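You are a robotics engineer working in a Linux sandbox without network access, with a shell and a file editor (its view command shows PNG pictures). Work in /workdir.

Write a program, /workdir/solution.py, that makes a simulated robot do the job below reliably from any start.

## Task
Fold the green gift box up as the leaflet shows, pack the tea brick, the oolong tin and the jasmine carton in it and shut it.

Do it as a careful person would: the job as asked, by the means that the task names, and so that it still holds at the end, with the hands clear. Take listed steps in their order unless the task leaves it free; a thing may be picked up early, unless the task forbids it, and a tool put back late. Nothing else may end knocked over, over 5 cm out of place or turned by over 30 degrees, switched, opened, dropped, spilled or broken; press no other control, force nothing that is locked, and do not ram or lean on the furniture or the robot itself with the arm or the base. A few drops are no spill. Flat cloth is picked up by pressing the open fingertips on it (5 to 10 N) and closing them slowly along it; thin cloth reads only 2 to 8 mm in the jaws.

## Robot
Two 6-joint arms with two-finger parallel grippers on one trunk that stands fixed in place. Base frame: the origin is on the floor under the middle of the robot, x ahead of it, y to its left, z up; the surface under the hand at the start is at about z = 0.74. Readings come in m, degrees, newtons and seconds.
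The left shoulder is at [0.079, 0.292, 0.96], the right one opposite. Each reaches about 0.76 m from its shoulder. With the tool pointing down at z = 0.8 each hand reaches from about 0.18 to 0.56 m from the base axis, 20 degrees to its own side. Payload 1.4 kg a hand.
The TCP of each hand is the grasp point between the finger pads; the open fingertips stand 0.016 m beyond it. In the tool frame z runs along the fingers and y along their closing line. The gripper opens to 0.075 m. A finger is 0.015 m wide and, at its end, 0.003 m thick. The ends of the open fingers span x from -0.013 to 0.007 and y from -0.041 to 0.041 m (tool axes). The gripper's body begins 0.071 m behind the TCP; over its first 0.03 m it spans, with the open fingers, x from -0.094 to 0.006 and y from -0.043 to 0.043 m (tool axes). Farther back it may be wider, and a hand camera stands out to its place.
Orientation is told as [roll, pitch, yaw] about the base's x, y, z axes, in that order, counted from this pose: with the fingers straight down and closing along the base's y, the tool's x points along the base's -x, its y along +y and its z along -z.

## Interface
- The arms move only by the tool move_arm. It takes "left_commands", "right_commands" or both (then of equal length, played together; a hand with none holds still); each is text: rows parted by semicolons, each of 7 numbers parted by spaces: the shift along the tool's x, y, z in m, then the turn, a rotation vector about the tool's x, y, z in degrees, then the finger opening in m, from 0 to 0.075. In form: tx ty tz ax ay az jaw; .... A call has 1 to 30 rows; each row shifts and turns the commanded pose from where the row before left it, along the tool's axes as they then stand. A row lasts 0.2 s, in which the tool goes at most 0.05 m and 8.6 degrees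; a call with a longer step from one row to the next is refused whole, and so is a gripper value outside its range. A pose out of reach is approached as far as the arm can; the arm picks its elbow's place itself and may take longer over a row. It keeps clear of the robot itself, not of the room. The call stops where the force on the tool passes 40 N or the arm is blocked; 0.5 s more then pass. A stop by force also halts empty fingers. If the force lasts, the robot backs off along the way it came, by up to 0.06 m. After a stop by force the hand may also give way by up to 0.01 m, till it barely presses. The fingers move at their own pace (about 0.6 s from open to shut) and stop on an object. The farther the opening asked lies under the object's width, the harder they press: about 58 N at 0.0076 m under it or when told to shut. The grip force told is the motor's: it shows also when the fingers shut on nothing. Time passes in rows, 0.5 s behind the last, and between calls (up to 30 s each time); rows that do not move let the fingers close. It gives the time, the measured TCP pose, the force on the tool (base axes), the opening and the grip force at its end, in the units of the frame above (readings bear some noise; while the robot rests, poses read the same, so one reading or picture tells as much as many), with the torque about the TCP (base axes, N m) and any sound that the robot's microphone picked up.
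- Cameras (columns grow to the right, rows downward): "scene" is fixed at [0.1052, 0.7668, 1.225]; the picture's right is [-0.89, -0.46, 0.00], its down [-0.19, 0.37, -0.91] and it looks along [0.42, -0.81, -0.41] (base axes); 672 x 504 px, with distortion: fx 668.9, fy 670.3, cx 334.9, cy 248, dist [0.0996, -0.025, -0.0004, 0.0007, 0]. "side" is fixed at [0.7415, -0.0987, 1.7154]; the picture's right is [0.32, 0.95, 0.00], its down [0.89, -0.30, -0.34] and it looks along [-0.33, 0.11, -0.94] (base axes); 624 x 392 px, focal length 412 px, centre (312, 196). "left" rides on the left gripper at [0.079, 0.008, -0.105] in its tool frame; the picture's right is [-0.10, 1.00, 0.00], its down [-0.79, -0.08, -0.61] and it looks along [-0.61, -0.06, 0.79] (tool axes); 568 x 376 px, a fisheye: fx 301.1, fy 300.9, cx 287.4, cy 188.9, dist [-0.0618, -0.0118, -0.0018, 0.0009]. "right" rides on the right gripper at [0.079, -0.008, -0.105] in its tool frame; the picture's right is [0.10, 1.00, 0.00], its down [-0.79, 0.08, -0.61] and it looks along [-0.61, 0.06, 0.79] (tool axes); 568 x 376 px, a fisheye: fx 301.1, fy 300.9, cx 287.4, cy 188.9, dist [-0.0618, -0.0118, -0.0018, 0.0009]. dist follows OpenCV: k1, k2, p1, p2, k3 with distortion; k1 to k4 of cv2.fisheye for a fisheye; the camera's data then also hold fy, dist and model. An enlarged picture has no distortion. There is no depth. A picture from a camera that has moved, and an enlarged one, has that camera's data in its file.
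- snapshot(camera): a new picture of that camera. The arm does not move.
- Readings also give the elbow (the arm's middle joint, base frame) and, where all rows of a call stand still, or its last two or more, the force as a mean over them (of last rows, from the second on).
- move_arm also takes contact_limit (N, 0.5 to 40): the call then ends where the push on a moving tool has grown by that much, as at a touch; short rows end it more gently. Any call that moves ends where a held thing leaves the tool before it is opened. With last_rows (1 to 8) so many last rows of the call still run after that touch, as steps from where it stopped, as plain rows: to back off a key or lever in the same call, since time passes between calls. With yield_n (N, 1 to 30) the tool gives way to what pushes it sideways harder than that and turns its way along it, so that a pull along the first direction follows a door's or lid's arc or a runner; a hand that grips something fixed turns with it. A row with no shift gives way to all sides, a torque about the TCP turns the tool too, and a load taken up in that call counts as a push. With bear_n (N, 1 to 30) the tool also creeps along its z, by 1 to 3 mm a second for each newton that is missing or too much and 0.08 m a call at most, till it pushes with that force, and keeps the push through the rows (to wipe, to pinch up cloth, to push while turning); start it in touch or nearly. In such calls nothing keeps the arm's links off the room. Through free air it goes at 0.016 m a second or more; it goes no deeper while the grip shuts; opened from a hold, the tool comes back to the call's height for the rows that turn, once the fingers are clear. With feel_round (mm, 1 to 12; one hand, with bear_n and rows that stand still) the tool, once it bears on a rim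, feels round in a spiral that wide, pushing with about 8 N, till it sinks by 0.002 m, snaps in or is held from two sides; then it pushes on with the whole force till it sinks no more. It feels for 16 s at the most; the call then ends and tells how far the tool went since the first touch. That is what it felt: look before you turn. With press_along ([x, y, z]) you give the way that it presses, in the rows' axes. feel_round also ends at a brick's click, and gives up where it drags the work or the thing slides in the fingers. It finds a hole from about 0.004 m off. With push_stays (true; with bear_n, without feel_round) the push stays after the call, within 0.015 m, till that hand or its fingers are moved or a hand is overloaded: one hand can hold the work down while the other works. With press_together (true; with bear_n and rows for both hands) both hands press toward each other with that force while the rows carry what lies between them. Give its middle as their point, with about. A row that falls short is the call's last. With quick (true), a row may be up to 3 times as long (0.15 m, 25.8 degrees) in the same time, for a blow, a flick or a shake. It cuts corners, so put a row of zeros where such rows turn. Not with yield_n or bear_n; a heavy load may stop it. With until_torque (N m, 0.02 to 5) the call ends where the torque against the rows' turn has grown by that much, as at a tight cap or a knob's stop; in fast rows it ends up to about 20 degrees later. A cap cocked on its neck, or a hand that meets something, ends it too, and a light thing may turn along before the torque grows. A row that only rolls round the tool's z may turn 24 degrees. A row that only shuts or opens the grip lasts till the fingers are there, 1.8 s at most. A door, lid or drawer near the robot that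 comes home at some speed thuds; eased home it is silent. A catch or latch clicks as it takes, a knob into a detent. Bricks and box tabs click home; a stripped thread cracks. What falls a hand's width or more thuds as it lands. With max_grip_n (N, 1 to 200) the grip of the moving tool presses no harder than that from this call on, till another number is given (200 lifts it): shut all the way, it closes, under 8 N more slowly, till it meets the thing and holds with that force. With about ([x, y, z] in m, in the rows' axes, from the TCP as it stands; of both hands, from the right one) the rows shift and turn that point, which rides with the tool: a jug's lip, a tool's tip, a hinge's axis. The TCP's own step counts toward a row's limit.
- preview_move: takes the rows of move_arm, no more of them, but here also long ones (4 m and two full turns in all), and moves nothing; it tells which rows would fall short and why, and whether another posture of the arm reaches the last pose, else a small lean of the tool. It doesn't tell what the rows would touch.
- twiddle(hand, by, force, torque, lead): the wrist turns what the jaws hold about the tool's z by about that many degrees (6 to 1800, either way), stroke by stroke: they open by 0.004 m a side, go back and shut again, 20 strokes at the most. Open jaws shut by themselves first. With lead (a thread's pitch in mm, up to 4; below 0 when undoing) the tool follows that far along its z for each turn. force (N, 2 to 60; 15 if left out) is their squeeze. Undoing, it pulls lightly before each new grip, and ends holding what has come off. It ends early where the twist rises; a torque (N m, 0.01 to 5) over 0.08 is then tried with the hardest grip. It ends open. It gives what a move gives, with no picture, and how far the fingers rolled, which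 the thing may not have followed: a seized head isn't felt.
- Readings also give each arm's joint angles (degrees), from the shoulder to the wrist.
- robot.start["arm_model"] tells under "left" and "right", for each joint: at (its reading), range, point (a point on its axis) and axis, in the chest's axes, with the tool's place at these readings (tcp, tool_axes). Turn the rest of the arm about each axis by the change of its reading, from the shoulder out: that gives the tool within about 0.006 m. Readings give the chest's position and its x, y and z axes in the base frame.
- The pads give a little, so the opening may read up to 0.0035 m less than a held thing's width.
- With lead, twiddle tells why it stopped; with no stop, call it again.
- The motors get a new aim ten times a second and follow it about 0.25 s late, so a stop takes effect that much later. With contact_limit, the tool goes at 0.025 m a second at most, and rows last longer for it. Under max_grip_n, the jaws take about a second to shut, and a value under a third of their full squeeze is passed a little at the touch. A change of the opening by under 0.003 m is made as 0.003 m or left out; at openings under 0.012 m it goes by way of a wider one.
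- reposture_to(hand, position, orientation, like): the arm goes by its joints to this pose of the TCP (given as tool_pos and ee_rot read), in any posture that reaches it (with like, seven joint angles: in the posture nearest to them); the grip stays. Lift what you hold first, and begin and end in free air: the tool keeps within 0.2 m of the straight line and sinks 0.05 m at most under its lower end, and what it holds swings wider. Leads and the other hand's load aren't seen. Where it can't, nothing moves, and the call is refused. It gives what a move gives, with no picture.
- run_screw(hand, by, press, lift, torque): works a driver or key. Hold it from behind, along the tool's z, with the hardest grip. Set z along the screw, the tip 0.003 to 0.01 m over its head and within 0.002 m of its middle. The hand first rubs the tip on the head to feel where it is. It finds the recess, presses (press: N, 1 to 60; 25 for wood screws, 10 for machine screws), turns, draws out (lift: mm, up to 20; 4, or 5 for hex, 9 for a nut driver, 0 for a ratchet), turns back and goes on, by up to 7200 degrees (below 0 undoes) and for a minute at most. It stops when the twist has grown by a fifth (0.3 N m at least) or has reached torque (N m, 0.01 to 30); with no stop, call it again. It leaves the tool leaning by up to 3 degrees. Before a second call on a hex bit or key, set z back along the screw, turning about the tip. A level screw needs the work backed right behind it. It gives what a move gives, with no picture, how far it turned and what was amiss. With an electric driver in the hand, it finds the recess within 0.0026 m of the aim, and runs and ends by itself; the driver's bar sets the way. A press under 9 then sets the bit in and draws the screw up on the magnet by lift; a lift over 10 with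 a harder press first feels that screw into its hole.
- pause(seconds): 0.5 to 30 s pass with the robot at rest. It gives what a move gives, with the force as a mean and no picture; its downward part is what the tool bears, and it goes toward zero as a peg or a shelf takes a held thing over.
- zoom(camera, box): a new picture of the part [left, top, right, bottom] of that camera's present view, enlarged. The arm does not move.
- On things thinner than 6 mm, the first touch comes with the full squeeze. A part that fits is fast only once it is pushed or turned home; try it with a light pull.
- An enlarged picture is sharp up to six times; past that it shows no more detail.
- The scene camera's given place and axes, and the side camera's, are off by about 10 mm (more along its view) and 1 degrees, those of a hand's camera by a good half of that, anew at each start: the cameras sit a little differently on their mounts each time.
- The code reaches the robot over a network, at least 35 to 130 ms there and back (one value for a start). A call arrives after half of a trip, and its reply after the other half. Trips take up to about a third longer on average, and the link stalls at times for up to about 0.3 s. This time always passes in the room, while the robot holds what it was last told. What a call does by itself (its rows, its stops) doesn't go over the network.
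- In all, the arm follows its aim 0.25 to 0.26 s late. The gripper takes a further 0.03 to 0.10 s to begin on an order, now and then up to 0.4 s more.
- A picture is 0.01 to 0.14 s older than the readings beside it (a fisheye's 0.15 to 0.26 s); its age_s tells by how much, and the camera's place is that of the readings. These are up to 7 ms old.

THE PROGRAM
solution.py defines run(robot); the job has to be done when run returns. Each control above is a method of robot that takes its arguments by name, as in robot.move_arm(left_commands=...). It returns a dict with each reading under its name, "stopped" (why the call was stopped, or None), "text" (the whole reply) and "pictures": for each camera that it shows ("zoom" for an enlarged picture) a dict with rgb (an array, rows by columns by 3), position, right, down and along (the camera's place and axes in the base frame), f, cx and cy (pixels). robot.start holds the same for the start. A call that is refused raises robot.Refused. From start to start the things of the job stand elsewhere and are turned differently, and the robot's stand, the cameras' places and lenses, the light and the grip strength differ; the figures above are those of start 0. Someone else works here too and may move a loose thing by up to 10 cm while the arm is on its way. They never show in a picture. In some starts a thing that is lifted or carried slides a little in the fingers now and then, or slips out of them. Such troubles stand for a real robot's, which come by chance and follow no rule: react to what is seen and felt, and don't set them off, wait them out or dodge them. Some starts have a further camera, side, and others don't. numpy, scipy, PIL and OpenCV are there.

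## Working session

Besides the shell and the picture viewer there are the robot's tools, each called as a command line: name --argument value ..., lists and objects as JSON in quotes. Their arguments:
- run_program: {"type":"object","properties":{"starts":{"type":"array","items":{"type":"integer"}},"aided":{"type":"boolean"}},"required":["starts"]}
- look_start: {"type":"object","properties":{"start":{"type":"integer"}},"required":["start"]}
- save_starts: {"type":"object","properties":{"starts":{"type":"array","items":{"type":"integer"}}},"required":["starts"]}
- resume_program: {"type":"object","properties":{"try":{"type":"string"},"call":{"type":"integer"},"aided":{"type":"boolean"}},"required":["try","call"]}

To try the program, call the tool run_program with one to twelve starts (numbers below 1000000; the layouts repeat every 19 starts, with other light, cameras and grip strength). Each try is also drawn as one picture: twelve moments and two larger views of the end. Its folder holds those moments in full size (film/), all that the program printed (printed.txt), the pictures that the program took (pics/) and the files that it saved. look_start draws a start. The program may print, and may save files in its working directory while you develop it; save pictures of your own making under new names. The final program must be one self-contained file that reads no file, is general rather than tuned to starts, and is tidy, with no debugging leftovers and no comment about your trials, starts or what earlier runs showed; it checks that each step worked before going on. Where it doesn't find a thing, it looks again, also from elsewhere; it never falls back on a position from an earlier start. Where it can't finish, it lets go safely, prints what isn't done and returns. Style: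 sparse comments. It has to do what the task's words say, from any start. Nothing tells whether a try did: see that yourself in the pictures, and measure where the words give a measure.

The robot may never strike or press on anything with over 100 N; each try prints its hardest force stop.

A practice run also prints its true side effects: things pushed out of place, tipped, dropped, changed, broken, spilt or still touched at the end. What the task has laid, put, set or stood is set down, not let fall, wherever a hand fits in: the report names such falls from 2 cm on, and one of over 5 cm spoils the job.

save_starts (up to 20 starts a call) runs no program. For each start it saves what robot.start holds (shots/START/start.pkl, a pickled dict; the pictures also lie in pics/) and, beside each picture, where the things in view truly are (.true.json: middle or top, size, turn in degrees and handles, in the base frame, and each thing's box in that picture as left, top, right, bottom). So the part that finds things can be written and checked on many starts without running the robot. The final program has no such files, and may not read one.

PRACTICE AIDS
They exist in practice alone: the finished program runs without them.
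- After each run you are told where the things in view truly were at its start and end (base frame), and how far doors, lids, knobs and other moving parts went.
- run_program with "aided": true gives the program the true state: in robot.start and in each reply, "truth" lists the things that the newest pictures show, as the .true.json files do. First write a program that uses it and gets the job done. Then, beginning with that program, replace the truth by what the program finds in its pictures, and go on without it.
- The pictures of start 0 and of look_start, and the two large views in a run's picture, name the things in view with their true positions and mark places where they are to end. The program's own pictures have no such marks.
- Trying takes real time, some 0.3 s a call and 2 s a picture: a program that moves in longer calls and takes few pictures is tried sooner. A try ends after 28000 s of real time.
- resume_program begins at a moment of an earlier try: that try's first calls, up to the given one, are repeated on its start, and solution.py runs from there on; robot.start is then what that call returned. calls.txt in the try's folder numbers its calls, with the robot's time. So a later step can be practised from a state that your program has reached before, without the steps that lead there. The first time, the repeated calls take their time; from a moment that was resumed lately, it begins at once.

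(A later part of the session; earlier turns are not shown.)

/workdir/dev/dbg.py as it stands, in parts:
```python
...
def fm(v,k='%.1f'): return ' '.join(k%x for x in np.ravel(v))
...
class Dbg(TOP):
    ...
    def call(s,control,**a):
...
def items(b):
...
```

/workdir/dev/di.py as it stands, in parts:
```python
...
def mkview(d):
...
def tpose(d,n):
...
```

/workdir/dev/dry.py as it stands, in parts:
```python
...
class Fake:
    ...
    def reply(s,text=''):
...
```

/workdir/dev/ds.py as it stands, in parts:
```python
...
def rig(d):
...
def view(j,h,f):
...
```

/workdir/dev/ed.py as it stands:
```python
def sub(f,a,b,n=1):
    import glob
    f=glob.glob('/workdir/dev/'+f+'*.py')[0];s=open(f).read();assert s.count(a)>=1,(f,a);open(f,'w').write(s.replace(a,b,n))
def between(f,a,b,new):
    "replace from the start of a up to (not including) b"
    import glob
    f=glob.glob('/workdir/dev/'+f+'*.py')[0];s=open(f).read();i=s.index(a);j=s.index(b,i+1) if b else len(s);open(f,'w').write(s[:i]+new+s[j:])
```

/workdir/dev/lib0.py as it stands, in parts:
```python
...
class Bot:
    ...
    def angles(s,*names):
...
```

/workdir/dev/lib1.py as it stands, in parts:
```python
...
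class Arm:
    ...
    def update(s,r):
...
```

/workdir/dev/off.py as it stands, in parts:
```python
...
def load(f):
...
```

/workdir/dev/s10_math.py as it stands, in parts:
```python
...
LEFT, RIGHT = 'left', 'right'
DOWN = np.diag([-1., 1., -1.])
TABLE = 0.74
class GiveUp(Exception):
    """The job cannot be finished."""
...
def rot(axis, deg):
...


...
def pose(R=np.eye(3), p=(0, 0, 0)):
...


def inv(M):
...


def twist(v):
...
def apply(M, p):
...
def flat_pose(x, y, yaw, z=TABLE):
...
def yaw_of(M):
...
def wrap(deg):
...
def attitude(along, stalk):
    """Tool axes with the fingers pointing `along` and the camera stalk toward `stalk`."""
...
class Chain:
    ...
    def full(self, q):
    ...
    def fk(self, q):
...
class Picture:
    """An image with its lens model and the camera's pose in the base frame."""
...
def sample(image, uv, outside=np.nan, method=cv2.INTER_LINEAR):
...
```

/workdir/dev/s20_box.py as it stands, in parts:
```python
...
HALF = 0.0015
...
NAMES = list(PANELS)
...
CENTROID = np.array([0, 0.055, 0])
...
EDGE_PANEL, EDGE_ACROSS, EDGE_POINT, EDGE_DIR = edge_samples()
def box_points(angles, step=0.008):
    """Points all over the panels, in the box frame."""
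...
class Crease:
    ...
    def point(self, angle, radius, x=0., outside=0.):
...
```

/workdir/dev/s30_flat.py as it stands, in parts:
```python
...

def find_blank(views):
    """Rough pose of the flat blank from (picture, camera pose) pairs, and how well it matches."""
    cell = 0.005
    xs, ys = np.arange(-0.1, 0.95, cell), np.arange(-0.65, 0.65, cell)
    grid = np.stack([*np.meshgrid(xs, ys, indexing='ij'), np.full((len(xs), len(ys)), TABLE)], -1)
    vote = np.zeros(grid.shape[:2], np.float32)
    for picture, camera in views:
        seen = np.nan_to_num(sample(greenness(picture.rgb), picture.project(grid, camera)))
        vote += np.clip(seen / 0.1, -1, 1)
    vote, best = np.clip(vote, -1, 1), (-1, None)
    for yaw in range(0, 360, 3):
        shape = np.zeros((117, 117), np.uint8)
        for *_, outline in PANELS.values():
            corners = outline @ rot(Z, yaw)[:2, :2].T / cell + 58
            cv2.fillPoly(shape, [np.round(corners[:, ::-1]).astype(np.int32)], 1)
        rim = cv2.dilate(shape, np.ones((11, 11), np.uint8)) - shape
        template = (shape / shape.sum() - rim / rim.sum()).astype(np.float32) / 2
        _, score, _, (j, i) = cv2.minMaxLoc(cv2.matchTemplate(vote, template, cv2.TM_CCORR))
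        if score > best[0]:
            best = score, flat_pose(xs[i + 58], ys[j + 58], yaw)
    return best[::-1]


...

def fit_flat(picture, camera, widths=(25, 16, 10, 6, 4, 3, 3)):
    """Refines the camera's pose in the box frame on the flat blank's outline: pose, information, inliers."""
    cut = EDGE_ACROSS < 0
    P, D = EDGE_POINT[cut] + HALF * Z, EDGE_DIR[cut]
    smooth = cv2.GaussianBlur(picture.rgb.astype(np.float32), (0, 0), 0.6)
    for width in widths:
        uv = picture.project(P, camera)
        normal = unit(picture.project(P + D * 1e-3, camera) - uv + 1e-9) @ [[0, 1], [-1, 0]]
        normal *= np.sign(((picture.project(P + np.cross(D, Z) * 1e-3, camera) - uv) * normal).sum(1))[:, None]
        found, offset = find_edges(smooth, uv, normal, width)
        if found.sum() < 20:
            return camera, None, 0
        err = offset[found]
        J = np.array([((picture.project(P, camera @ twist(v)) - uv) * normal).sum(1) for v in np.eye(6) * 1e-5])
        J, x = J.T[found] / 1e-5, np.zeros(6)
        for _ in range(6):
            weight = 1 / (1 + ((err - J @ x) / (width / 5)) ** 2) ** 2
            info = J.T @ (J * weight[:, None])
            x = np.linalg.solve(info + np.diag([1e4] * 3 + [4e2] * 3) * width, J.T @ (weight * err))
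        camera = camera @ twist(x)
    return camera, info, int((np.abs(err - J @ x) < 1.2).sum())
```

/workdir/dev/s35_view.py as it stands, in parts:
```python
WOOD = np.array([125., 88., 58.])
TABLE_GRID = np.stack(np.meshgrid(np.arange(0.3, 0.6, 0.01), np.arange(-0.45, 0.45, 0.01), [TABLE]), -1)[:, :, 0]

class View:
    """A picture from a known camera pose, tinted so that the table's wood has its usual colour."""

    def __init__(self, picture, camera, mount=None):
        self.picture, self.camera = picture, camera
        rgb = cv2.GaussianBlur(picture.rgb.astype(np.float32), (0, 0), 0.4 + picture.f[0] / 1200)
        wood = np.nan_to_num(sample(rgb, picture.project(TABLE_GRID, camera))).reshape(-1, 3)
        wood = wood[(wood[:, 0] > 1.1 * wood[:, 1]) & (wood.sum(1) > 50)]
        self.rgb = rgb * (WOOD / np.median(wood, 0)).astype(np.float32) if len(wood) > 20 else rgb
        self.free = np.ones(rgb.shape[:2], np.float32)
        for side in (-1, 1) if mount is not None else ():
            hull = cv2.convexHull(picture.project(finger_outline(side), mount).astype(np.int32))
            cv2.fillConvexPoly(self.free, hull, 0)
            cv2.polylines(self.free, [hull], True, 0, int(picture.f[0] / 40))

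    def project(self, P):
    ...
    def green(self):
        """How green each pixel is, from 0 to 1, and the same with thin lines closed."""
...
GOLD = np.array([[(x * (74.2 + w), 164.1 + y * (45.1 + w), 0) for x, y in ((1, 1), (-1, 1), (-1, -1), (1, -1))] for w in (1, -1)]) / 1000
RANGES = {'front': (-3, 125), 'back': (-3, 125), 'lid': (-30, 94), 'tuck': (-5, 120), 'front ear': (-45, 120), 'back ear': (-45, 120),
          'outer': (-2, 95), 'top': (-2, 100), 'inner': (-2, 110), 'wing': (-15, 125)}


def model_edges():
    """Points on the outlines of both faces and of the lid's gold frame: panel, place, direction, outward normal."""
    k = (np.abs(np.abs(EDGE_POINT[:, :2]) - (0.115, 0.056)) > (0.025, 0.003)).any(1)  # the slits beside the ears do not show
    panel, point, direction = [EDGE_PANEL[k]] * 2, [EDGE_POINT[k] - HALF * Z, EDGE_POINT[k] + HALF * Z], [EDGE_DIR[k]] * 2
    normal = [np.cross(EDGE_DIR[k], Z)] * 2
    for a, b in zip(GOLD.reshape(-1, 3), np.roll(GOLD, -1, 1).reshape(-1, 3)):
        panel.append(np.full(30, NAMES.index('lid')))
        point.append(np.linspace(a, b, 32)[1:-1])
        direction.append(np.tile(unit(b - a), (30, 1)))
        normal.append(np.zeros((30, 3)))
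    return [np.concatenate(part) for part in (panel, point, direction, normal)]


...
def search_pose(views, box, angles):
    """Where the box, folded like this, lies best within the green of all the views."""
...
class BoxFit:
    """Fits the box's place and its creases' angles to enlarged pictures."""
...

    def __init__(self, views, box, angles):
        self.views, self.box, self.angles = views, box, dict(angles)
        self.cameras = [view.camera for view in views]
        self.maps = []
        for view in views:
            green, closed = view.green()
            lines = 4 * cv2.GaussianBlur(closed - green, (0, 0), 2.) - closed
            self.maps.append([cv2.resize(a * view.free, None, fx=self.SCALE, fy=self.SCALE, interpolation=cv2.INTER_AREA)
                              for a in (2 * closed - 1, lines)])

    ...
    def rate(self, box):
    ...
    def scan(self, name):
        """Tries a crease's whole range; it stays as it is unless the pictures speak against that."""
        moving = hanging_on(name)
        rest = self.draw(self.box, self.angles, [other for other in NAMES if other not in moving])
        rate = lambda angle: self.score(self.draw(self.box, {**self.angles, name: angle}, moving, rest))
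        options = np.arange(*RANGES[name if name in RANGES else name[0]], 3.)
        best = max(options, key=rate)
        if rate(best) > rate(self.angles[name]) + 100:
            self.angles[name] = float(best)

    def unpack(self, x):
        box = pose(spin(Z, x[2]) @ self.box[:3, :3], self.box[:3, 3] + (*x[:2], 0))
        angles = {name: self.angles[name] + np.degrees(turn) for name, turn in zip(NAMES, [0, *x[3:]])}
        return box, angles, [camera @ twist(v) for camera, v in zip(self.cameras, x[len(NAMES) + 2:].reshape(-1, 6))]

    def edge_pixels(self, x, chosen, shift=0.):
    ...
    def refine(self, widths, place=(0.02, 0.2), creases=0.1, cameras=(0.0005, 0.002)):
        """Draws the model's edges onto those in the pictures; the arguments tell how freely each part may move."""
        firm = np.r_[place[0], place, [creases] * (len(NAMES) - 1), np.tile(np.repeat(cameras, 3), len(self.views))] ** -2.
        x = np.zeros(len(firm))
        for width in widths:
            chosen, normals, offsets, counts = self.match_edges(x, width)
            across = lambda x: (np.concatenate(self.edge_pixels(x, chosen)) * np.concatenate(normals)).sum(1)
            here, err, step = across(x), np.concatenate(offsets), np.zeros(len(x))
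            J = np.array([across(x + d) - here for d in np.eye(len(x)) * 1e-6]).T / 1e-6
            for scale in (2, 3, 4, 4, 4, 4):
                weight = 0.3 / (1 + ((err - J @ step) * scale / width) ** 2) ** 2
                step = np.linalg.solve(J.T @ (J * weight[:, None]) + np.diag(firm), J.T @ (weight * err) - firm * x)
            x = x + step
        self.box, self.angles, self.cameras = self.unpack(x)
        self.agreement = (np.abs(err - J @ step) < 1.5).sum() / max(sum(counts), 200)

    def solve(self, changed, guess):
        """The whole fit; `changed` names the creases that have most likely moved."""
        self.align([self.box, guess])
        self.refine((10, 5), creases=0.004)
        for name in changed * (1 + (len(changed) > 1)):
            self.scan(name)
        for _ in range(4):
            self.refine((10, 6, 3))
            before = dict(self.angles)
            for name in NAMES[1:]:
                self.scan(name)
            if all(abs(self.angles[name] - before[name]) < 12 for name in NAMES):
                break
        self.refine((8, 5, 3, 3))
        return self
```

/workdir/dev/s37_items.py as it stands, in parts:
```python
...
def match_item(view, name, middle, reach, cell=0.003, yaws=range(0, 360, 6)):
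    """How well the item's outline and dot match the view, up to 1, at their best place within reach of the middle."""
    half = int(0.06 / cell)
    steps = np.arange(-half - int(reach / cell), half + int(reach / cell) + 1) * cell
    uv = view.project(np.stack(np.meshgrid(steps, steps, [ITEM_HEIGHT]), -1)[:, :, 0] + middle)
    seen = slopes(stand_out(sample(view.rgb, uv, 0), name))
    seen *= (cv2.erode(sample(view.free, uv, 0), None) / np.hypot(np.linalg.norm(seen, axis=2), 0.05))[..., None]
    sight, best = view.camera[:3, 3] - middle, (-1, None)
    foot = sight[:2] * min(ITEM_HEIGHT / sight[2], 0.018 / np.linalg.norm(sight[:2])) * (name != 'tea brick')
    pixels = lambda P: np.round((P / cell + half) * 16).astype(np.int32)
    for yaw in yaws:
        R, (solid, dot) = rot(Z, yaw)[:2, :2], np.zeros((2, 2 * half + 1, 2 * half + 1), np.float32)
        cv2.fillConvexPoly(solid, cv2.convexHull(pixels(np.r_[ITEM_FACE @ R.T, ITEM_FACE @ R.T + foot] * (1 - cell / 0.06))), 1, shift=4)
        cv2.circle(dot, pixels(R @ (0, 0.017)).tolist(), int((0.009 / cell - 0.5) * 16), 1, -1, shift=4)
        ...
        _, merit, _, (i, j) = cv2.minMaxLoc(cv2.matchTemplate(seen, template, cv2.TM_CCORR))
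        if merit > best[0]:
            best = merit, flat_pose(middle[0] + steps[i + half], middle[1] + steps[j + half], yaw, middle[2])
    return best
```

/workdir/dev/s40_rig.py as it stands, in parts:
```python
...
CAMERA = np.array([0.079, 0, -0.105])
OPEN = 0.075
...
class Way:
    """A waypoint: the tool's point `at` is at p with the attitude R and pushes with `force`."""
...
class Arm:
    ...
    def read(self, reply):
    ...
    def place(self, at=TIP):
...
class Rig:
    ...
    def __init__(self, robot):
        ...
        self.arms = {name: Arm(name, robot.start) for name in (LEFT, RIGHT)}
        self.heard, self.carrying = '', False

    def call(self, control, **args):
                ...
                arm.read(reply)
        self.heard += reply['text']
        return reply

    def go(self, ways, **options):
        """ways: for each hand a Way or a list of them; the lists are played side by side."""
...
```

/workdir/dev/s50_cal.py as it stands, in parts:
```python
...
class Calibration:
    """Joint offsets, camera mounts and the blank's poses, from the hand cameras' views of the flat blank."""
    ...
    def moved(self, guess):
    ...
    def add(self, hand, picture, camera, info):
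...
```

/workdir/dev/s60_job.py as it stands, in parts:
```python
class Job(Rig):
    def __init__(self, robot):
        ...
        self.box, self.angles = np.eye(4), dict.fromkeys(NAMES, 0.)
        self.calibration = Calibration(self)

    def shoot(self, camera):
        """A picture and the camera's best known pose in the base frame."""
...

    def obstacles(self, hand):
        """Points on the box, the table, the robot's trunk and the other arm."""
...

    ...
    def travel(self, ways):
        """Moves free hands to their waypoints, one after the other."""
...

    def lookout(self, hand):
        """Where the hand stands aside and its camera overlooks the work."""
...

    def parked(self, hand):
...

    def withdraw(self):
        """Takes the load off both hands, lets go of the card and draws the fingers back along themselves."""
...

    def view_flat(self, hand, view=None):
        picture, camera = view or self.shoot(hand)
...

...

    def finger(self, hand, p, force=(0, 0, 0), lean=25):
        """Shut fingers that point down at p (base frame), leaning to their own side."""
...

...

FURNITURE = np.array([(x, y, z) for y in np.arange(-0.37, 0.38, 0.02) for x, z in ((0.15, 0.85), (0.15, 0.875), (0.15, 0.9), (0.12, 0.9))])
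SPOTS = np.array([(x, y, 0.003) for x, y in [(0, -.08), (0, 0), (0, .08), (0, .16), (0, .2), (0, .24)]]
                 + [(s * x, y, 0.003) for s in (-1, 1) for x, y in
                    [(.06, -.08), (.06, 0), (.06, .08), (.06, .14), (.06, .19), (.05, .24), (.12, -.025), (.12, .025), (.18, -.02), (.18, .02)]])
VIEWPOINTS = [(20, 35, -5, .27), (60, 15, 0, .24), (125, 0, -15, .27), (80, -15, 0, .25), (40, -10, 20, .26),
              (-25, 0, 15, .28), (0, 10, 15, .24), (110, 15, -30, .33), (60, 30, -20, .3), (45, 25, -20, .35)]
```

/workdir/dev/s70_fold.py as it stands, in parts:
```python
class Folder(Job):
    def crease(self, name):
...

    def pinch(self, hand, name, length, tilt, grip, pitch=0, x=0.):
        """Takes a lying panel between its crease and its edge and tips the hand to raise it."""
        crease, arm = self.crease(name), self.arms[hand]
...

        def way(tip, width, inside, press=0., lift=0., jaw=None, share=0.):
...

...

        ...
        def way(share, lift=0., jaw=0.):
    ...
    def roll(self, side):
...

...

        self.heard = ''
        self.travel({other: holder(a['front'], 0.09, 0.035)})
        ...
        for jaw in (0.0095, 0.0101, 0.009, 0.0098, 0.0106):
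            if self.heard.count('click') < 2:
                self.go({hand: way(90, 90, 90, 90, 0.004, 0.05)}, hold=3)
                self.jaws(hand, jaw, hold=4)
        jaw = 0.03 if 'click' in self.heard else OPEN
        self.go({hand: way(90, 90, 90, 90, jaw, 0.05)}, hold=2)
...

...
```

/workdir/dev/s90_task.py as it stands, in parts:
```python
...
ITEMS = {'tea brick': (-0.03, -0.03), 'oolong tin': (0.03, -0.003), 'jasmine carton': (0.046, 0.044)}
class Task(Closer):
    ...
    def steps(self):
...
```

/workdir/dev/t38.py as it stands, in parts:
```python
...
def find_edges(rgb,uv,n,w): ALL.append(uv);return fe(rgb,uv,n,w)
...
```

```bash
cd /workdir/dev; grep -o "MOVED[^#]*#[0-9]*" /workdir/runs/07*/printed.txt | cut -c15-120; python3 - <<'E'
import pickle,glob
L=pickle.load(open(glob.glob('/workdir/runs/076_start0*')[0]+'/log.pkl','rb'))['log']
for e in L:
    if 438<=e['n']<=450 or 407<=e['n']<=411:
        n='jasmine carton' if e['n']>430 else 'oolong tin';h='right' if e['n']>430 else 'left'
        t=[t for t in e['reply'].get('truth') or [] if t['name']==n]
        print(e['n'],e['control'],e['reply'].get('clock'),e['reply'].get(h+'_tool_pos'),e['reply'].get(h+'_grip_width'),e['reply'].get(h+'_finger_force'),t and (t[0]['centre'],t[0]['yaw'],t[0]['tilt']))
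E
```

```text
407 snapshot None None None None ([0.366, 0.406, 0.751], -90.0, 0)
408 snapshot None None None None ([0.366, 0.406, 0.751], -90.0, 0)
409 move_arm 663.3 [0.3529, 0.4056, 0.8365] 0.075 0.1 ([0.381, 0.381, 0.751], -90.0, 0)
410 snapshot None None None None ([0.393, 0.361, 0.751], -90.0, 0)
411 move_arm 665.6 [0.333, 0.2, 1.0061] 0.075 0.0 ([0.4, 0.349, 0.751], -90.0, 0)
438 snapshot None None None None ([0.369, -0.444, 0.751], 90.0, 0)
439 move_arm 693.6 [0.3534, -0.4446, 0.7688] 0.072 0.0 ([0.369, -0.444, 0.751], 90.0, 0)
440 move_arm 694.4 [0.3524, -0.4434, 0.7658] 0.072 0.1 ([0.369, -0.444, 0.751], 90.0, 0)
441 move_arm 696.4 [0.3511, -0.4436, 0.7642] 0.0389 30.9 ([0.369, -0.441, 0.751], 89.0, 0)
442 move_arm 701.3 [0.3336, -0.0509, 0.8352] 0.038 33.5 ([0.355, -0.055, 0.811], 89.0, 16)
443 move_arm 702.3 [0.343, -0.0501, 0.8285] 0.038 33.5 ([0.363, -0.053, 0.804], 90.0, 16)
444 move_arm 703.1 [0.3458, -0.0488, 0.8295] 0.038 33.3 ([0.366, -0.052, 0.804], 90.0, 16)
445 move_arm 705.0 [0.3739, -0.0234, 0.8134] 0.0382 33.0 ([0.399, -0.024, 0.793], 90.0, 9)
446 move_arm 706.8 [0.3714, -0.0272, 0.8346] 0.038 33.1 ([0.394, -0.029, 0.811], 90.0, 10)
447 move_arm 711.0 [0.3506, -0.4426, 0.8464] 0.038 33.1 ([0.366, -0.44, 0.818], 91.0, 15)
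448 move_arm 713.2 [0.3668, -0.4525, 0.7826] 0.038 32.5 ([0.387, -0.448, 0.757], 91.0, 10)
449 move_arm 714.7 [0.3618, -0.4484, 0.7763] 0.0661 0.1 ([0.386, -0.448, 0.751], 91.0, 0)
450 move_arm 716.2 [0.3519, -0.4424, 0.855] 0.0661 0.0 ([0.386, -0.448, 0.751], 91.0, 0)
```

```bash
cd /workdir/dev; grep -o "MOVED.*" /workdir/runs/07*/printed.txt | cut -c15-120; python3 - <<'E'
import pickle,glob,os,numpy as np
for d in sorted(glob.glob('/workdir/runs/07[346]_*')):
    L=pickle.load(open(d+'/log.pkl','rb'))['log'];o=[];held={}
    for e in L:
        r=e['reply']
        if 'left_tool_pos' not in r: continue
        for t in r.get('truth') or []:
            if 'size' in t and t['name'] in('tea brick','oolong tin','jasmine carton'):
                for h in('left','right'):
                    dv=np.array(t['centre'])-r[h+'_tool_pos']
                    if np.linalg.norm(dv)<.05 and r[h+'_finger_force']>15 and t['centre'][2]>.79 and not held.get(t['name'],-99)>e['n']-9:
                        held[t['name']]=e['n'];o.append('%d:%s dz%.0f t%d'%(e['n'],t['name'][:3],dv[2]*1e3,t['tilt']))
    print(os.path.basename(d),*o)
E
```

```text
074_start10/printed.txt:MOVED tea brick 13.7 4.7
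076_start0/printed.txt:MOVED oolong tin 27.0 -45.0
076_start13/printed.txt:MOVED tea brick 2.5 -10.7
076_start8/printed.txt:MOVED tea brick 10.5 4.6
073_start16
073_start18
073_start2
074_start0 481:tea dz-17 t2 511:ool dz-17 t2 541:jas dz-9 t2
074_start10 450:tea dz-10 t1 468:ool dz-12 t1 486:jas dz1 t1
074_start16 465:tea dz-11 t1 483:ool dz-13 t1 501:jas dz-15 t1
074_start18
074_start7 435:tea dz-12 t1 453:ool dz-12 t2 471:jas dz-11 t1
076_start0 395:tea dz-17 t2 423:ool dz-18 t2 442:jas dz-24 t16 475:jas dz-10 t2
076_start13 435:tea dz-13 t1 454:ool dz-11 t1 473:jas dz-15 t0
076_start3 47:tea dz-12 t1
076_start4 404:tea dz-24 t2 423:ool dz-22 t3 442:jas dz-10 t1
076_start5
076_start8 493:tea dz-8 t0 512:ool dz-6 t1 531:jas dz-6 t1
```

```bash
cd /workdir/dev; python3 - <<'E'
from ed import *
sub('s37','''    steps = np.arange(-half - int(reach / cell), half + int(reach / cell) + 1) * cell
    uv = view.project(np.stack(np.meshgrid(steps, steps, [ITEM_HEIGHT]), -1)[:, :, 0] + middle)
''','''    xs, ys = (np.arange(-half - int(r / cell), half + int(r / cell) + 1) * cell for r in np.broadcast_to(reach, 2))
    uv = view.project(np.stack(np.meshgrid(xs, ys, [ITEM_HEIGHT]), -1)[:, :, 0] + middle)
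''')
sub('s37','middle[0] + steps[i + half], middle[1] + steps[j + half]','middle[0] + xs[i + half], middle[1] + ys[j + half]')
E
cat > t44.py <<'E'
from di import *
import time,multiprocessing as mp
cv2.setNumThreads(1)
D=pickle.load(open('frames.pkl','rb'))
def work(d):
    j,v=mkview(d);o=[]
    for n in d['items']:
        T=tpose(d,n)
        if T[2,3]>.742 or d['items'][n]['tilt']>5: continue
        uv=v.project(apply(T,np.c_[ITEM_FACE,np.full(4,.02)])[None]);vis=sample(v.free,uv,0).mean()
        t=time.time();s,M=match_item(v,n,np.array([.45,-.02,TABLE]),(.3,.6),.004,range(0,360,12));e=np.linalg.norm((M-T)[:2,3])
        o.append((d['run'],d['n'],d['cam'],n,vis,s,e,abs((yaw_of(M)-yaw_of(T)+90)%180-90),np.linalg.norm(T[:3,3]-v.camera[:3,3]),time.time()-t,M[:2,3]))
    return o
S=[d for d in D if d['kind']=='snapshot' and (d['cam']=='scene' or rig(d).parked(d['cam'])) and (d['n']<62 or d['n']%4==0)]
with mp.Pool(2) as p: O=sum(p.map(work,S),[])
pickle.dump(O,open('io.pkl','wb'))
for n in ITEMS:
  for cam in ('near','far','scene'):
    R=[o for o in O if o[3]==n and cam==('scene' if o[2]=='scene' else 'near' if o[8]<.52 else 'far')]
    ok=[o for o in R if o[6]<.04];bad=[o for o in R if o[6]>=.04]
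    print(n[:3],cam,len(ok),'score',fm(np.percentile([o[5] for o in ok] or [0],[0,10,50]),'%.2f'),'err',fm(np.percentile([o[6]*1e3 for o in ok] or [0],[50,95]),'%.0f'),'yaw',fm(np.percentile([o[7] for o in ok] or [0],[50,95]),'%.0f'),'| wrong',len(bad),'of which visible',sum(o[4]>.9 for o in bad),'score',fm(np.percentile([o[5] for o in bad] or [0],[50,90,100]),'%.2f'))
print(np.mean([o[9] for o in O]))
E
OMP_NUM_THREADS=1 python3 t44.py
```

```text
tea near 55 score 0.48 0.74 0.78 err 5 16 yaw 6 8 | wrong 57 of which visible 0 score 0.54 0.66 0.71
tea far 125 score 0.61 0.75 0.80 err 14 27 yaw 5 8 | wrong 3 of which visible 2 score 0.53 0.55 0.55
tea scene 17 score 0.59 0.77 0.81 err 15 29 yaw 4 21 | wrong 0 of which visible 0 score 0.00 0.00 0.00
ool near 59 score 0.30 0.53 0.62 err 8 19 yaw 7 12 | wrong 70 of which visible 0 score 0.28 0.32 0.66
ool far 121 score 0.54 0.56 0.61 err 19 39 yaw 16 38 | wrong 2 of which visible 2 score 0.36 0.37 0.37
ool scene 17 score 0.63 0.63 0.75 err 19 33 yaw 2 8 | wrong 0 of which visible 0 score 0.00 0.00 0.00
jas near 38 score 0.29 0.32 0.44 err 11 27 yaw 6 83 | wrong 92 of which visible 0 score 0.29 0.41 0.52
jas far 110 score 0.39 0.48 0.55 err 25 38 yaw 7 90 | wrong 23 of which visible 23 score 0.50 0.54 0.55
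jas scene 10 score 0.32 0.51 0.56 err 25 33 yaw 6 17 | wrong 7 of which visible 7 score 0.51 0.64 0.65
0.2263367238174893
```

```bash
cd /workdir/dev; cat > s37_items.py <<'E'
ITEM_HEIGHT = 0.021
ITEM_FACE = np.array([(0.02, 0.035), (-0.02, 0.035), (-0.02, -0.035), (0.02, -0.035)])
TILES = [np.array([x, y, TABLE]) for x in (0.25, 0.45, 0.65) for y in np.arange(-0.52, 0.5, 0.2)]


def stand_out(rgb, name):
    """A map in which this item is bright and its dot and the table are dark, in light or shade."""
    r, g, b = np.log(rgb + 5).transpose(2, 0, 1)
    if name == 'oolong tin':
        return np.clip(r - g, 0.4, 1.2)
    if name == 'jasmine carton':
        return np.clip(g - b - np.maximum(r - g - 0.4, 0) - 2 * np.maximum(g - r, 0), 0.5, 1.3)
    return np.minimum(r, b + 0.25)


def slopes(image):
    smooth = cv2.GaussianBlur(image, (0, 0), 1.)
    return np.dstack([cv2.Sobel(smooth, -1, 1, 0), cv2.Sobel(smooth, -1, 0, 1)]) / 8


def match_item(view, name, middle, reach, cell=0.003, yaws=range(0, 360, 6)):
    """How well the item's outline, colour and dot match the view, up to 1, at their best place within reach of the middle."""
    half = int(0.06 / cell)
    steps = np.arange(-half - int(reach / cell), half + int(reach / cell) + 1) * cell
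    uv = view.project(np.stack(np.meshgrid(steps, steps, [ITEM_HEIGHT]), -1)[:, :, 0] + middle)
    shade, free = stand_out(sample(view.rgb, uv, 0), name), cv2.erode(sample(view.free, uv, 0), None)
    around = cv2.blur(shade * free, (2 * half,) * 2) / (cv2.blur(free, (2 * half,) * 2) + 1e-3)
    edges = slopes(shade)
    seen = np.dstack([edges / np.sqrt((edges ** 2).sum(2, keepdims=True) + 0.002), np.clip((shade - around) / 0.3, -1, 1)]) * free[..., None]
    sight, best = view.camera[:3, 3] - middle, (-1, None)
    foot = sight[:2] * min(ITEM_HEIGHT / sight[2], 0.03 / np.linalg.norm(sight[:2])) * (name != 'tea brick')
    pixels = lambda P: np.round((P / cell + half) * 16).astype(np.int32)
    for yaw in yaws:
        R, (solid, dot) = rot(Z, yaw)[:2, :2], np.zeros((2, 2 * half + 1, 2 * half + 1), np.float32)
        face = (ITEM_FACE - np.sign(ITEM_FACE) * cell / 2) @ R.T
        cv2.fillConvexPoly(solid, cv2.convexHull(pixels(np.r_[face, face + foot])), 1, shift=4)
        cv2.circle(dot, pixels(R @ (0, 0.017)).tolist(), int((0.009 / cell - 0.3) * 16), 1, -1, shift=4)
        outline = sum(share * edge / np.linalg.norm(edge, axis=2).sum() for share, edge in ((0.55, slopes(solid)), (-0.2, slopes(dot))))
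        template = np.dstack([outline, 0.25 * (solid - dot) / (solid - dot).sum()])
        _, merit, _, (i, j) = cv2.minMaxLoc(cv2.matchTemplate(seen, template, cv2.TM_CCORR))
        if merit > best[0]:
            best = merit, flat_pose(middle[0] + steps[i + half], middle[1] + steps[j + half], yaw, middle[2])
    return best


E
python3 - <<'E'
s=open('/workdir/dev/t44.py').read()
s=s.replace("s,M=match_item(v,n,np.array([.45,-.02,TABLE]),(.3,.6),.004,range(0,360,12));","s,M=max((match_item(v,n,m,.1,.004,range(0,360,15)) for m in TILES),key=lambda r:r[0]);")
open('/workdir/dev/t44.py','w').write(s)
E
time OMP_NUM_THREADS=1 python3 t44.py; python3 - <<'E'
import pickle
for o in pickle.load(open('/workdir/dev/io.pkl','rb')):
    if o[6]>.04 and o[5]>.62 or o[4]>.9 and (o[6]>.04 or o[5]<.55): print(o[0],o[1],o[2],o[3][:3],'vis %.1f s %.2f e %.2f'%o[4:7],o[10].round(2),end=' | ')
E
```

```text
tea near 53 score 0.78 0.80 0.83 err 5 16 yaw 1 5 | wrong 59 of which visible 0 score 0.61 0.74 0.75
tea far 125 score 0.65 0.81 0.84 err 14 27 yaw 1 7 | wrong 3 of which visible 2 score 0.61 0.62 0.63
tea scene 17 score 0.68 0.81 0.85 err 15 29 yaw 5 21 | wrong 0 of which visible 0 score 0.00 0.00 0.00
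ool near 59 score 0.35 0.60 0.73 err 9 18 yaw 6 23 | wrong 70 of which visible 0 score 0.28 0.32 0.81
ool far 121 score 0.69 0.71 0.77 err 14 20 yaw 2 11 | wrong 2 of which visible 2 score 0.32 0.33 0.33
ool scene 17 score 0.77 0.80 0.82 err 16 35 yaw 4 10 | wrong 0 of which visible 0 score 0.00 0.00 0.00
jas near 43 score 0.37 0.40 0.57 err 7 22 yaw 1 5 | wrong 87 of which visible 0 score 0.22 0.36 0.39
jas far 115 score 0.46 0.65 0.71 err 23 36 yaw 15 39 | wrong 18 of which visible 18 score 0.36 0.73 0.75
jas scene 11 score 0.32 0.69 0.71 err 26 39 yaw 10 14 | wrong 6 of which visible 6 score 0.71 0.75 0.77
0.9189191139661349
071_start0 3 scene jas vis 1.0 s 0.71 e 0.06 [ 0.39 -0.32] | 071_start2 3 scene jas vis 1.0 s 0.77 e 0.04 [ 0.43 -0.21] | 073_start16 46 left tea vis 0.2 s 0.72 e 0.84 [ 0.48 -0.44] | 073_start16 58 left tea vis 0.2 s 0.73 e 0.84 [ 0.48 -0.44] | 073_start16 92 left tea vis 0.2 s 0.71 e 0.85 [ 0.48 -0.44] | 073_start16 112 left tea vis 0.2 s 0.72 e 0.85 [ 0.48 -0.44] | 073_start16 264 right ool vis 1.0 s 0.33 e 0.72 [ 0.33 -0.3 ] | 073_start16 284 left tea vis 0.2 s 0.69 e 0.84 [ 0.48 -0.44] | 073_start16 328 right ool vis 1.0 s 0.31 e 0.71 [ 0.33 -0.29] | 073_start18 124 left tea vis 0.2 s 0.63 e 0.85 [ 0.39 -0.44] | 073_start18 256 left tea vis 0.2 s 0.65 e 0.85 [ 0.39 -0.44] | 073_start2 22 left ool vis 1.0 s 0.44 e 0.02 [0.32 0.26] | 073_start2 34 left ool vis 1.0 s 0.40 e 0.02 [0.32 0.26] | 073_start2 58 left tea vis 0.2 s 0.75 e 0.85 [ 0.42 -0.44] | 073_start2 88 left tea vis 0.2 s 0.71 e 0.85 [ 0.42 -0.44] | 073_start2 184 left tea vis 0.2 s 0.75 e 0.85 [ 0.42 -0.44] | 073_start2 220 left jas vis 1.0 s 0.25 e 0.72 [0.36 0.27] | 073_start2 260 left jas vis 1.0 s 0.28 e 0.16 [ 0.28 -0.38] | 074_start0 5 scene jas vis 1.0 s 0.72 e 0.05 [ 0.39 -0.31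] | 074_start10 5 scene jas vis 1.0 s 0.32 e 0.04 [ 0.25 -0.3 ] | 074_start10 20 left ool vis 1.0 s 0.35 e 0.02 [0.31 0.29] | 074_start10 232 left jas vis 1.0 s 0.48 e 0.02 [ 0.37 -0.47] | 074_start16 54 left tea vis 0.2 s 0.75 e 0.85 [ 0.4  -0.44] | 074_start16 196 left tea vis 0.2 s 0.72 e 0.84 [ 0.4  -0.44] | 074_start16 416 left tea vis 0.2 s 0.71 e 0.84 [ 0.4  -0.44] | 074_start16 456 left tea vis 0.1 s 0.74 e 0.85 [ 0.4  -0.44] | 074_start18 54 left tea vis 1.0 s 0.63 e 0.50 [0.24 0.28] | 074_start18 54 left ool vis 0.8 s 0.81 e 0.10 [0.56 0.43] | 074_start18 54 left jas vis 1.0 s 0.70 e 0.07 [ 0.45 -0.5 ] | 074_start18 64 left tea vis 1.0 s 0.61 e 0.52 [0.25 0.31] | 074_start18 64 left ool vis 0.8 s 0.80 e 0.07 [0.53 0.42] | 074_start18 64 left jas vis 1.0 s 0.73 e 0.04 [ 0.43 -0.48] | 074_start7 5 scene jas vis 1.0 s 0.68 e 0.05 [ 0.5  -0.22] | 074_start7 44 left tea vis 0.2 s 0.75 e 0.86 [ 0.51 -0.44] | 074_start7 52 left tea vis 0.2 s 0.75 e 0.86 [ 0.51 -0.44] | 074_start7 60 left tea vis 0.2 s 0.72 e 0.86 [ 0.51 -0.44] | 074_start7 68 left tea vis 0.2 s 0.73 e 0.86 [ 0.51 -0.44] | 074_start7 76 left tea vis 0.2 s 0.74 e 0.87 [ 0.51 -0.45] | 074_start7 212 left jas vis 1.0 s 0.21 e 0.20 [ 0.32 -0.48] | 076_start0 5 scene jas vis 1.0 s 0.71 e 0.05 [ 0.39 -0.31] | 076_start13 200 left jas vis 1.0 s 0.36 e 0.74 [0.36 0.29] | 076_start13 272 left jas vis 1.0 s 0.35 e 0.74 [0.36 0.29] | 076_start3 40 left tea vis 0.5 s 0.69 e 0.70 [ 0.41 -0.5 ] | 076_start3 40 left jas vis 1.0 s 0.72 e 0.04 [ 0.41 -0.48] | 076_start3 52 left jas vis 1.0 s 0.70 e 0.04 [ 0.4  -0.48] | 076_start3 64 left jas vis 1.0 s 0.72 e 0.04 [ 0.41 -0.48] | 076_start3 108 left jas vis 1.0 s 0.73 e 0.04 [ 0.41 -0.48] | 076_start3 152 left jas vis 1.0 s 0.75 e 0.04 [ 0.41 -0.48] | 076_start4 5 scene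 jas vis 1.0 s 0.23 e 0.60 [0.3 0.3] | 076_start4 20 left tea vis 0.8 s 0.67 e 0.60 [ 0.26 -0.29] | 076_start4 44 left tea vis 0.8 s 0.63 e 0.72 [ 0.28 -0.3 ] | 076_start4 96 left jas vis 1.0 s 0.63 e 0.04 [ 0.37 -0.42] | 076_start4 144 left jas vis 1.0 s 0.34 e 0.75 [0.35 0.3 ] | 076_start4 216 left jas vis 1.0 s 0.36 e 0.75 [0.35 0.3 ] | 076_start4 240 left jas vis 1.0 s 0.36 e 0.75 [0.35 0.3 ] | 076_start4 348 left tea vis 0.8 s 0.65 e 0.55 [ 0.38 -0.14] | 076_start8 20 left tea vis 0.8 s 0.63 e 0.59 [ 0.61 -0.28] | 076_start8 232 left jas vis 1.0 s 0.23 e 0.21 [ 0.31 -0.39] | 076_start8 304 left jas vis 1.0 s 0.21 e 0.74 [0.3  0.26] | 
real	6m19.380s
user	12m17.902s
sys	0m0.810s
```

```bash
cd /workdir/dev; python3 - <<'E'
from ed import *
sub('s37','    return np.minimum(r, b + 0.25)\n','    return np.minimum(r, b + 0.25) - 2 * np.clip(g - b - 0.45, 0, 0.3) - np.clip(r - g - 0.55, 0, 0.5)\n')
# flat blank on Views
between('s30','def find_blank','    vote, best =','''def find_blank(views):
    """Rough pose of the flat blank, and how well it matches."""
    cell = 0.005
    xs, ys = np.arange(-0.1, 0.95, cell), np.arange(-0.65, 0.65, cell)
    grid = np.stack([*np.meshgrid(xs, ys, indexing='ij'), np.full((len(xs), len(ys)), TABLE)], -1)
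    vote = sum(sample((2 * view.green()[0] - 1) * view.free, view.project(grid), 0) for view in views)
''')
sub('s30','def fit_flat(picture, camera, widths','def fit_flat(view, camera, widths')
sub('s30','''    P, D = EDGE_POINT[cut] + HALF * Z, EDGE_DIR[cut]
    smooth = cv2.GaussianBlur(picture.rgb.astype(np.float32), (0, 0), 0.6)
''','''    P, D, picture = EDGE_POINT[cut] + HALF * Z, EDGE_DIR[cut], view.picture
''')
sub('s30','''        found, offset = find_edges(smooth, uv, normal, width)
''','''        found, offset = find_edges(view.rgb, uv, normal, width)
        found &= sample(view.free, uv[None], 0)[0] > 0.9
''')
sub('s35','np.arange(0.3, 0.6, 0.01), np.arange(-0.45, 0.45, 0.01)','np.arange(0.28, 0.66, 0.01), np.arange(-0.5, 0.5, 0.01)')
between('s35','    def __init__(self, picture, camera, mount=None):','        self.free =','''    def __init__(self, picture, camera, mount=None, tint=None):
        self.picture, self.camera, self.mount, self.tint = picture, camera, mount, tint
        rgb = cv2.GaussianBlur(picture.rgb.astype(np.float32), (0, 0), 0.4 + min(picture.f[0] / 1200, 0.8))
        if tint is None:
            wood = sample(rgb, picture.project(TABLE_GRID, camera), 0).reshape(-1, 3)
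            wood = wood[(wood[:, 0] > 1.1 * wood[:, 1]) & (wood.sum(1) > 50)]
            self.tint = (WOOD / np.median(wood, 0)).astype(np.float32) if len(wood) > 20 else 1
        self.rgb = rgb * self.tint
''')
sub('s35','''    def __init__(self, views, box, angles):
        self.views, self.box, self.angles = views, box, dict(angles)
''','''    def __init__(self, views, box, angles, loose):
        self.views, self.box, self.angles, self.loose = views, box, dict(angles), [name for name in NAMES if name in loose]
''')
sub('s35','''        options = np.arange(*RANGES[name if name in RANGES else name[0]], 3.)
        best = max(options, key=rate)
''','''        best = max(np.arange(*RANGES[name], 3.), key=rate)
''')
between('s35','RANGES = {','\n\n\ndef model_edges','''RANGES = {'front': (-3, 125), 'back': (-3, 125), 'lid': (-30, 94), 'tuck': (-5, 120),
          **{(kind, side): span for side in (-1, 1) for kind, span in
             {'front ear': (-45, 110), 'back ear': (-45, 110), 'outer': (-2, 95), 'top': (-2, 100), 'inner': (-2, 110), 'wing': (-15, 108)}.items()}}''')
sub('s35','''        angles = {name: self.angles[name] + np.degrees(turn) for name, turn in zip(NAMES, [0, *x[3:]])}
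        return box, angles, [camera @ twist(v) for camera, v in zip(self.cameras, x[len(NAMES) + 2:].reshape(-1, 6))]
''','''        angles = {**self.angles, **{name: self.angles[name] + np.degrees(turn) for name, turn in zip(self.loose, x[3:])}}
        return box, angles, [camera @ twist(v) for camera, v in zip(self.cameras, x[len(self.loose) + 3:].reshape(-1, 6))]
''')
sub('s35','[creases] * (len(NAMES) - 1)','[creases] * len(self.loose)')
sub('s35','''        self.box, self.angles, self.cameras = self.unpack(x)
''','''        self.box, self.angles, self.cameras = self.unpack(x)
        self.angles.update({name: np.clip(self.angles[name], *RANGES[name]) for name in self.loose})
''')
sub('s35','''            for name in NAMES[1:]:
                self.scan(name)''','''            for name in self.loose:
                self.scan(name)''')
# rig
sub('s40',"self.heard, self.carrying = '', False","self.clicks, self.carrying, self.swaying = 0, False, False")
sub('s40',"        self.heard += reply['text']\n","        self.clicks += reply['text'].count('click')\n        self.swaying = control == 'move_arm'\n")
sub('s70',"self.heard = ''","self.clicks = 0")
sub('s70',"self.heard.count('click') < 2","self.clicks < 2")
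sub('s70',"if 'click' in self.heard else","if self.clicks else")
sub('s70',"class Folder(Job):","class Folder(Watcher):")
# job
between('s60','    def shoot(self, camera):','    def obstacles','')
sub('s60',"        self.calibration = Calibration(self)\n","")
between('s60','    def lookout(self, hand):','    def withdraw','''    def lookout(self, hand, eye=LOOKOUTS[0]):
        """Where the hand stands aside and its camera overlooks the work."""
        eye = eye * (1, self.arms[hand].side, 1)
        return Way(attitude((0.385, 0, TABLE + 0.05) - eye, -X) @ rot(Y, 18), eye, jaw=OPEN, at=CAMERA)

    def parked(self, hand, eye=LOOKOUTS[0]):
        arm = self.arms[hand]
        return np.linalg.norm((arm.pose - self.lookout(hand, eye).pose)[:3, 3]) < 0.02 and arm.jaw == OPEN and not arm.lost

    def park(self, *hands, eye=LOOKOUTS[0]):
        for hand in sorted(hands or self.arms, key=lambda hand: -self.arms[hand].place()[2]):
            if not self.parked(hand, eye):
                self.travel({hand: self.lookout(hand, eye)})

''')
s=open('s60_job.py').read()
i=s.index('    def view_flat');j=s.index('    def finger(self');k=s.index('\n\nFURNITURE =')
slide=s[j:k];consts=s[k:].strip().split('\n')
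head=consts[0]+'\nLOOKOUTS = np.array([(0.25, 0.27, TABLE + 0.345), (0.33, 0.25, TABLE + 0.36)])\n\n\n'
open('s60_job.py','w').write(head+s[:i].rstrip()+'\n\n\n')
s70=open('s70_fold.py').read()
open('s70_fold.py','w').write('\n'.join(consts[1:4])+'\n\n\n'+s70.replace('    def pinch(self',slide+'\n    def pinch(self',1))
open('s65_look.py','w').write('\n'.join(consts[4:])+'''


class Watcher(Job):
    def __init__(self, robot):
        super().__init__(robot)
        self.calibration, self.sights = Calibration(self), {}
        self.items, self.hoped, self.close_views = {}, {}, []
        self.loose = {name for name in RANGES if name[0] not in ('outer', 'top', 'inner', 'wing')}

    def shoot(self, camera):
        """A new view from this camera, taken at rest."""
        if self.swaying:
            self.call('pause', seconds=0.8)
        picture = Picture(self.call('snapshot', camera=camera)['pictures'][camera])
        if camera not in self.arms:
            return View(picture, picture.pose)
        arm = self.arms[camera]
        mount = inv(arm.chain.fk(arm.q)) @ picture.pose @ twist(arm.mount)
        sight = self.sights[camera] if camera in self.sights and self.parked(camera) else np.eye(4)
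        return View(picture, arm.pose @ mount @ sight, mount)

    def enlarge(self, camera, view, points):
        """That part of the camera's latest view which shows these points."""
        uv, size = view.project(points), np.array([view.picture.w, view.picture.h])
        low = np.clip(uv.min(0) - 14, 0, size - 40)
        high = np.clip(uv.max(0) + 14, low + 40, size)
        picture = Picture(self.call('zoom', camera=camera, box=[*map(float, (*low, *high))])['pictures']['zoom'])
        return View(picture, view.camera, view.mount, view.tint)

    def view_flat(self, hand, view):
        """Adds a view of the flat blank to the calibration, if the outline can be fitted."""
        camera, best = inv(self.box) @ view.camera, (None, None, 0)
        for nudge in ((0, 0), (.08, 0), (-.08, 0), (0, .08), (0, -.08)):
            fit = fit_flat(view, fit_flat(view, camera @ twist(np.r_[0, 0, 0, nudge, 0]))[0], (8, 5, 3, 3))
            best = max(best, fit, key=lambda f: f[2])
            if best[2] > 350:
                break
        if best[2] > 200:
            self.calibration.add(hand, view.picture, *best[:2])
        return best[2] > 200

    def locate_blank(self):
        for eye in LOOKOUTS[[0, 1, 0]]:
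            self.park(eye=eye)
            views = {camera: self.shoot(camera) for camera in self.arms}
            others = [] if self.calibration.views else [self.shoot('scene')]
            self.calibration.moved(find_blank([*views.values(), *others])[0])
            if sum(self.view_flat(hand, view) for hand, view in views.items()):
                return
        raise GiveUp('the flat blank was not found')

    def lies_at(self, goal, metres, degrees):
        return np.linalg.norm((self.box - goal)[:2, 3]) < metres and abs(wrap(yaw_of(self.box) - yaw_of(goal))) < degrees

    def viewpoint(self, hand, target, yaw, lean, pitch, distance):
        """The tool pose from which the hand's camera looks at the target."""
        side = self.arms[hand].side
        R = rot(X, -lean * side) @ rot(Y, pitch) @ rot(Z, -yaw * side) @ DOWN
        return Way(R, target - R @ (-0.61, 0, 0.79) * distance, at=CAMERA)

    def tour(self, hand, count):
        arm, done = self.arms[hand], 0
        for view in VIEWPOINTS:
            ways = [self.viewpoint(hand, apply(self.box, CENTROID) + pull * arm.side * Y, *view) for pull in (0, 0.06, 0.12)]
            ways = [way for way in ways if arm.solve(way.pose) is not None and way.pose[0, 3] > 0.2]
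            if ways and done < count:
                with suppress(Hitch):
                    self.go({hand: ways[0]}, step=0.04, turn=8)
                    done += self.view_flat(hand, self.shoot(hand))
        self.park(hand)

    def calibrate(self, count):
        """Each hand views the flat blank from several sides; the views are dropped if it has not lain still."""
        views = self.calibration.views
        for _ in range(3):
            first = len(views)
            for hand in self.arms:
                self.tour(hand, count)
            last, before = len(views), self.box
            self.locate_blank()
            if self.lies_at(before, 0.012, 3):
                return
            del views[first:last]
            self.calibration.solve()

    def take_sights(self):
        """Measures on the flat blank how each camera is off at its lookout."""
        self.park()
        points = apply(self.box, box_points(self.angles))
        views = [self.enlarge(hand, self.shoot(hand), points) for hand in self.arms]
        fit = BoxFit(views, self.box, self.angles, ())
        fit.refine((20, 12, 8, 5, 3, 3), (1e-5, 1e-5), cameras=(0.01, 0.03))
        if fit.agreement > 0.6:
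            self.sights = {hand: inv(view.camera) @ camera for hand, view, camera in zip(self.arms, views, fit.cameras)}

    def expect(self, angles):
        """Notes where the next moves should leave these creases."""
        self.hoped.update(angles)
        self.loose |= set(angles)

    def fix(self, angles):
        """Notes creases that can no longer move."""
        self.angles.update(angles)
        self.loose -= set(angles)

    def look(self):
        """Finds the box and its creases' angles; where the model fits badly it looks again, with all creases free."""
        hoped, changed = {**self.angles, **self.hoped}, [name for name in NAMES if name in self.hoped]
        midway = {name: (self.angles[name] + hoped[name]) / 2 for name in NAMES}
        states, results = [hoped, self.angles, midway] if changed else [hoped], []
        for eye, loose in ((LOOKOUTS[0], self.loose), (LOOKOUTS[0], RANGES), (LOOKOUTS[1], RANGES)):
            self.park(eye=eye)
            wide = [self.shoot(hand) for hand in self.arms]
            guess = search_pose(wide, self.box, hoped)
            points = np.concatenate([apply(box, box_points(state)) for box in (self.box, guess) for state in states])
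            views, fits = [self.enlarge(hand, view, points) for hand, view in zip(self.arms, wide)], []
            for state in states:
                guess = search_pose(wide, self.box, state) if fits else guess
                fits.append(BoxFit(views, self.box, state, loose).solve(changed, guess))
                if fits[-1].agreement > 0.8:
                    break
            results.append(max(fits, key=lambda fit: fit.rate(fit.box)))
            if results[-1].agreement > 0.68:
                break
        best = max(results, key=lambda fit: fit.agreement - 0.002 * len(fit.loose))
        if best.agreement < 0.3:
            raise GiveUp('the box was lost from view')
        self.box, self.close_views, self.hoped = best.box, best.views, {}
        self.angles.update(best.angles)

    def note_item(self, name, view, near, reach):
        """Notes the item's place if this view shows it within reach of the point."""
        score, found = match_item(view, name, near, reach)
        if score > 0.62:
            found = match_item(view, name, found[:3, 3], 0.006, 0.001, yaw_of(found) + np.arange(-6, 7, 1.5))[1]
            self.items[name] = max((found, found @ pose(rot(Z, 180))), key=lambda M: M[:3, 1] @ self.items.get(name, M)[:3, 1])
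        return score > 0.62

    def spot_item(self, hand, name):
        return self.note_item(name, self.shoot(hand), self.items[name][:3, 3], 0.12)

    def outlooks(self):
        """Moves the hands from one place to the next and names the cameras worth asking there."""
        self.park()
        yield LEFT, RIGHT
        for y, x in ((0.38, 0.3), (0.38, 0.48), (0.14, 0.3), (0.14, 0.48)):
            for hand, arm in self.arms.items():
                with suppress(Hitch):
                    self.travel({hand: Way(DOWN, (x, y * arm.side, TABLE + 0.25), jaw=OPEN)})
                    yield [hand]
                    self.park(hand)
        yield ['scene']

    def find_items(self, names):
        """Searches the whole table, and enlarges what may be an item before believing it."""
        missing = list(names)
        for cameras in self.outlooks():
            views = {camera: self.shoot(camera) for camera in cameras}
            for name in list(missing):
                leads = [(*match_item(view, name, tile, 0.1, 0.004, range(0, 360, 15)), camera) for camera, view in views.items() for tile in TILES]
                leads.sort(key=lambda lead: 0.3 * np.linalg.norm((views[lead[2]].camera - lead[1])[:3, 3]) - lead[0])
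                for score, lead, camera in leads[:3]:
                    around = apply(lead, [(x, y, 0.01) for x in (-0.06, 0.06) for y in (-0.06, 0.06)])
                    if score > 0.45 and self.note_item(name, self.enlarge(camera, views[camera], around), lead[:3, 3], 0.03):
                        missing.remove(name)
                        break
            if not missing:
                return
        raise GiveUp(f'the {missing[0]} was not found')


''')
E
head -12 s65_look.py | cut -c1-150; head -8 s70_fold.py | cut -c1-150; head -8 s60_job.py | cut -c1-150
```

```text
VIEWPOINTS = [(20, 35, -5, .27), (60, 15, 0, .24), (125, 0, -15, .27), (80, -15, 0, .25), (40, -10, 20, .26),
              (-25, 0, 15, .28), (0, 10, 15, .24), (110, 15, -30, .33), (60, 30, -20, .3), (45, 25, -20, .35)]


class Watcher(Job):
    def __init__(self, robot):
        super().__init__(robot)
        self.calibration, self.sights = Calibration(self), {}
        self.items, self.hoped, self.close_views = {}, {}, []
        self.loose = {name for name in RANGES if name[0] not in ('outer', 'top', 'inner', 'wing')}

    def shoot(self, camera):
SPOTS = np.array([(x, y, 0.003) for x, y in [(0, -.08), (0, 0), (0, .08), (0, .16), (0, .2), (0, .24)]]
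                 + [(s * x, y, 0.003) for s in (-1, 1) for x, y in
                    [(.06, -.08), (.06, 0), (.06, .08), (.06, .14), (.06, .19), (.05, .24), (.12, -.025), (.12, .025), (.18, -.02), (.18, .02)]])


class Folder(Watcher):
    def crease(self, name):
        return Crease(self.box, name, self.angles)
FURNITURE = np.array([(x, y, z) for y in np.arange(-0.37, 0.38, 0.02) for x, z in ((0.15, 0.85), (0.15, 0.875), (0.15, 0.9), (0.12, 0.9))])
LOOKOUTS = np.array([(0.25, 0.27, TABLE + 0.345), (0.33, 0.25, TABLE + 0.36)])


class Job(Rig):
    def __init__(self, robot):
        super().__init__(robot)
        self.box, self.angles = np.eye(4), dict.fromkeys(NAMES, 0.)
```

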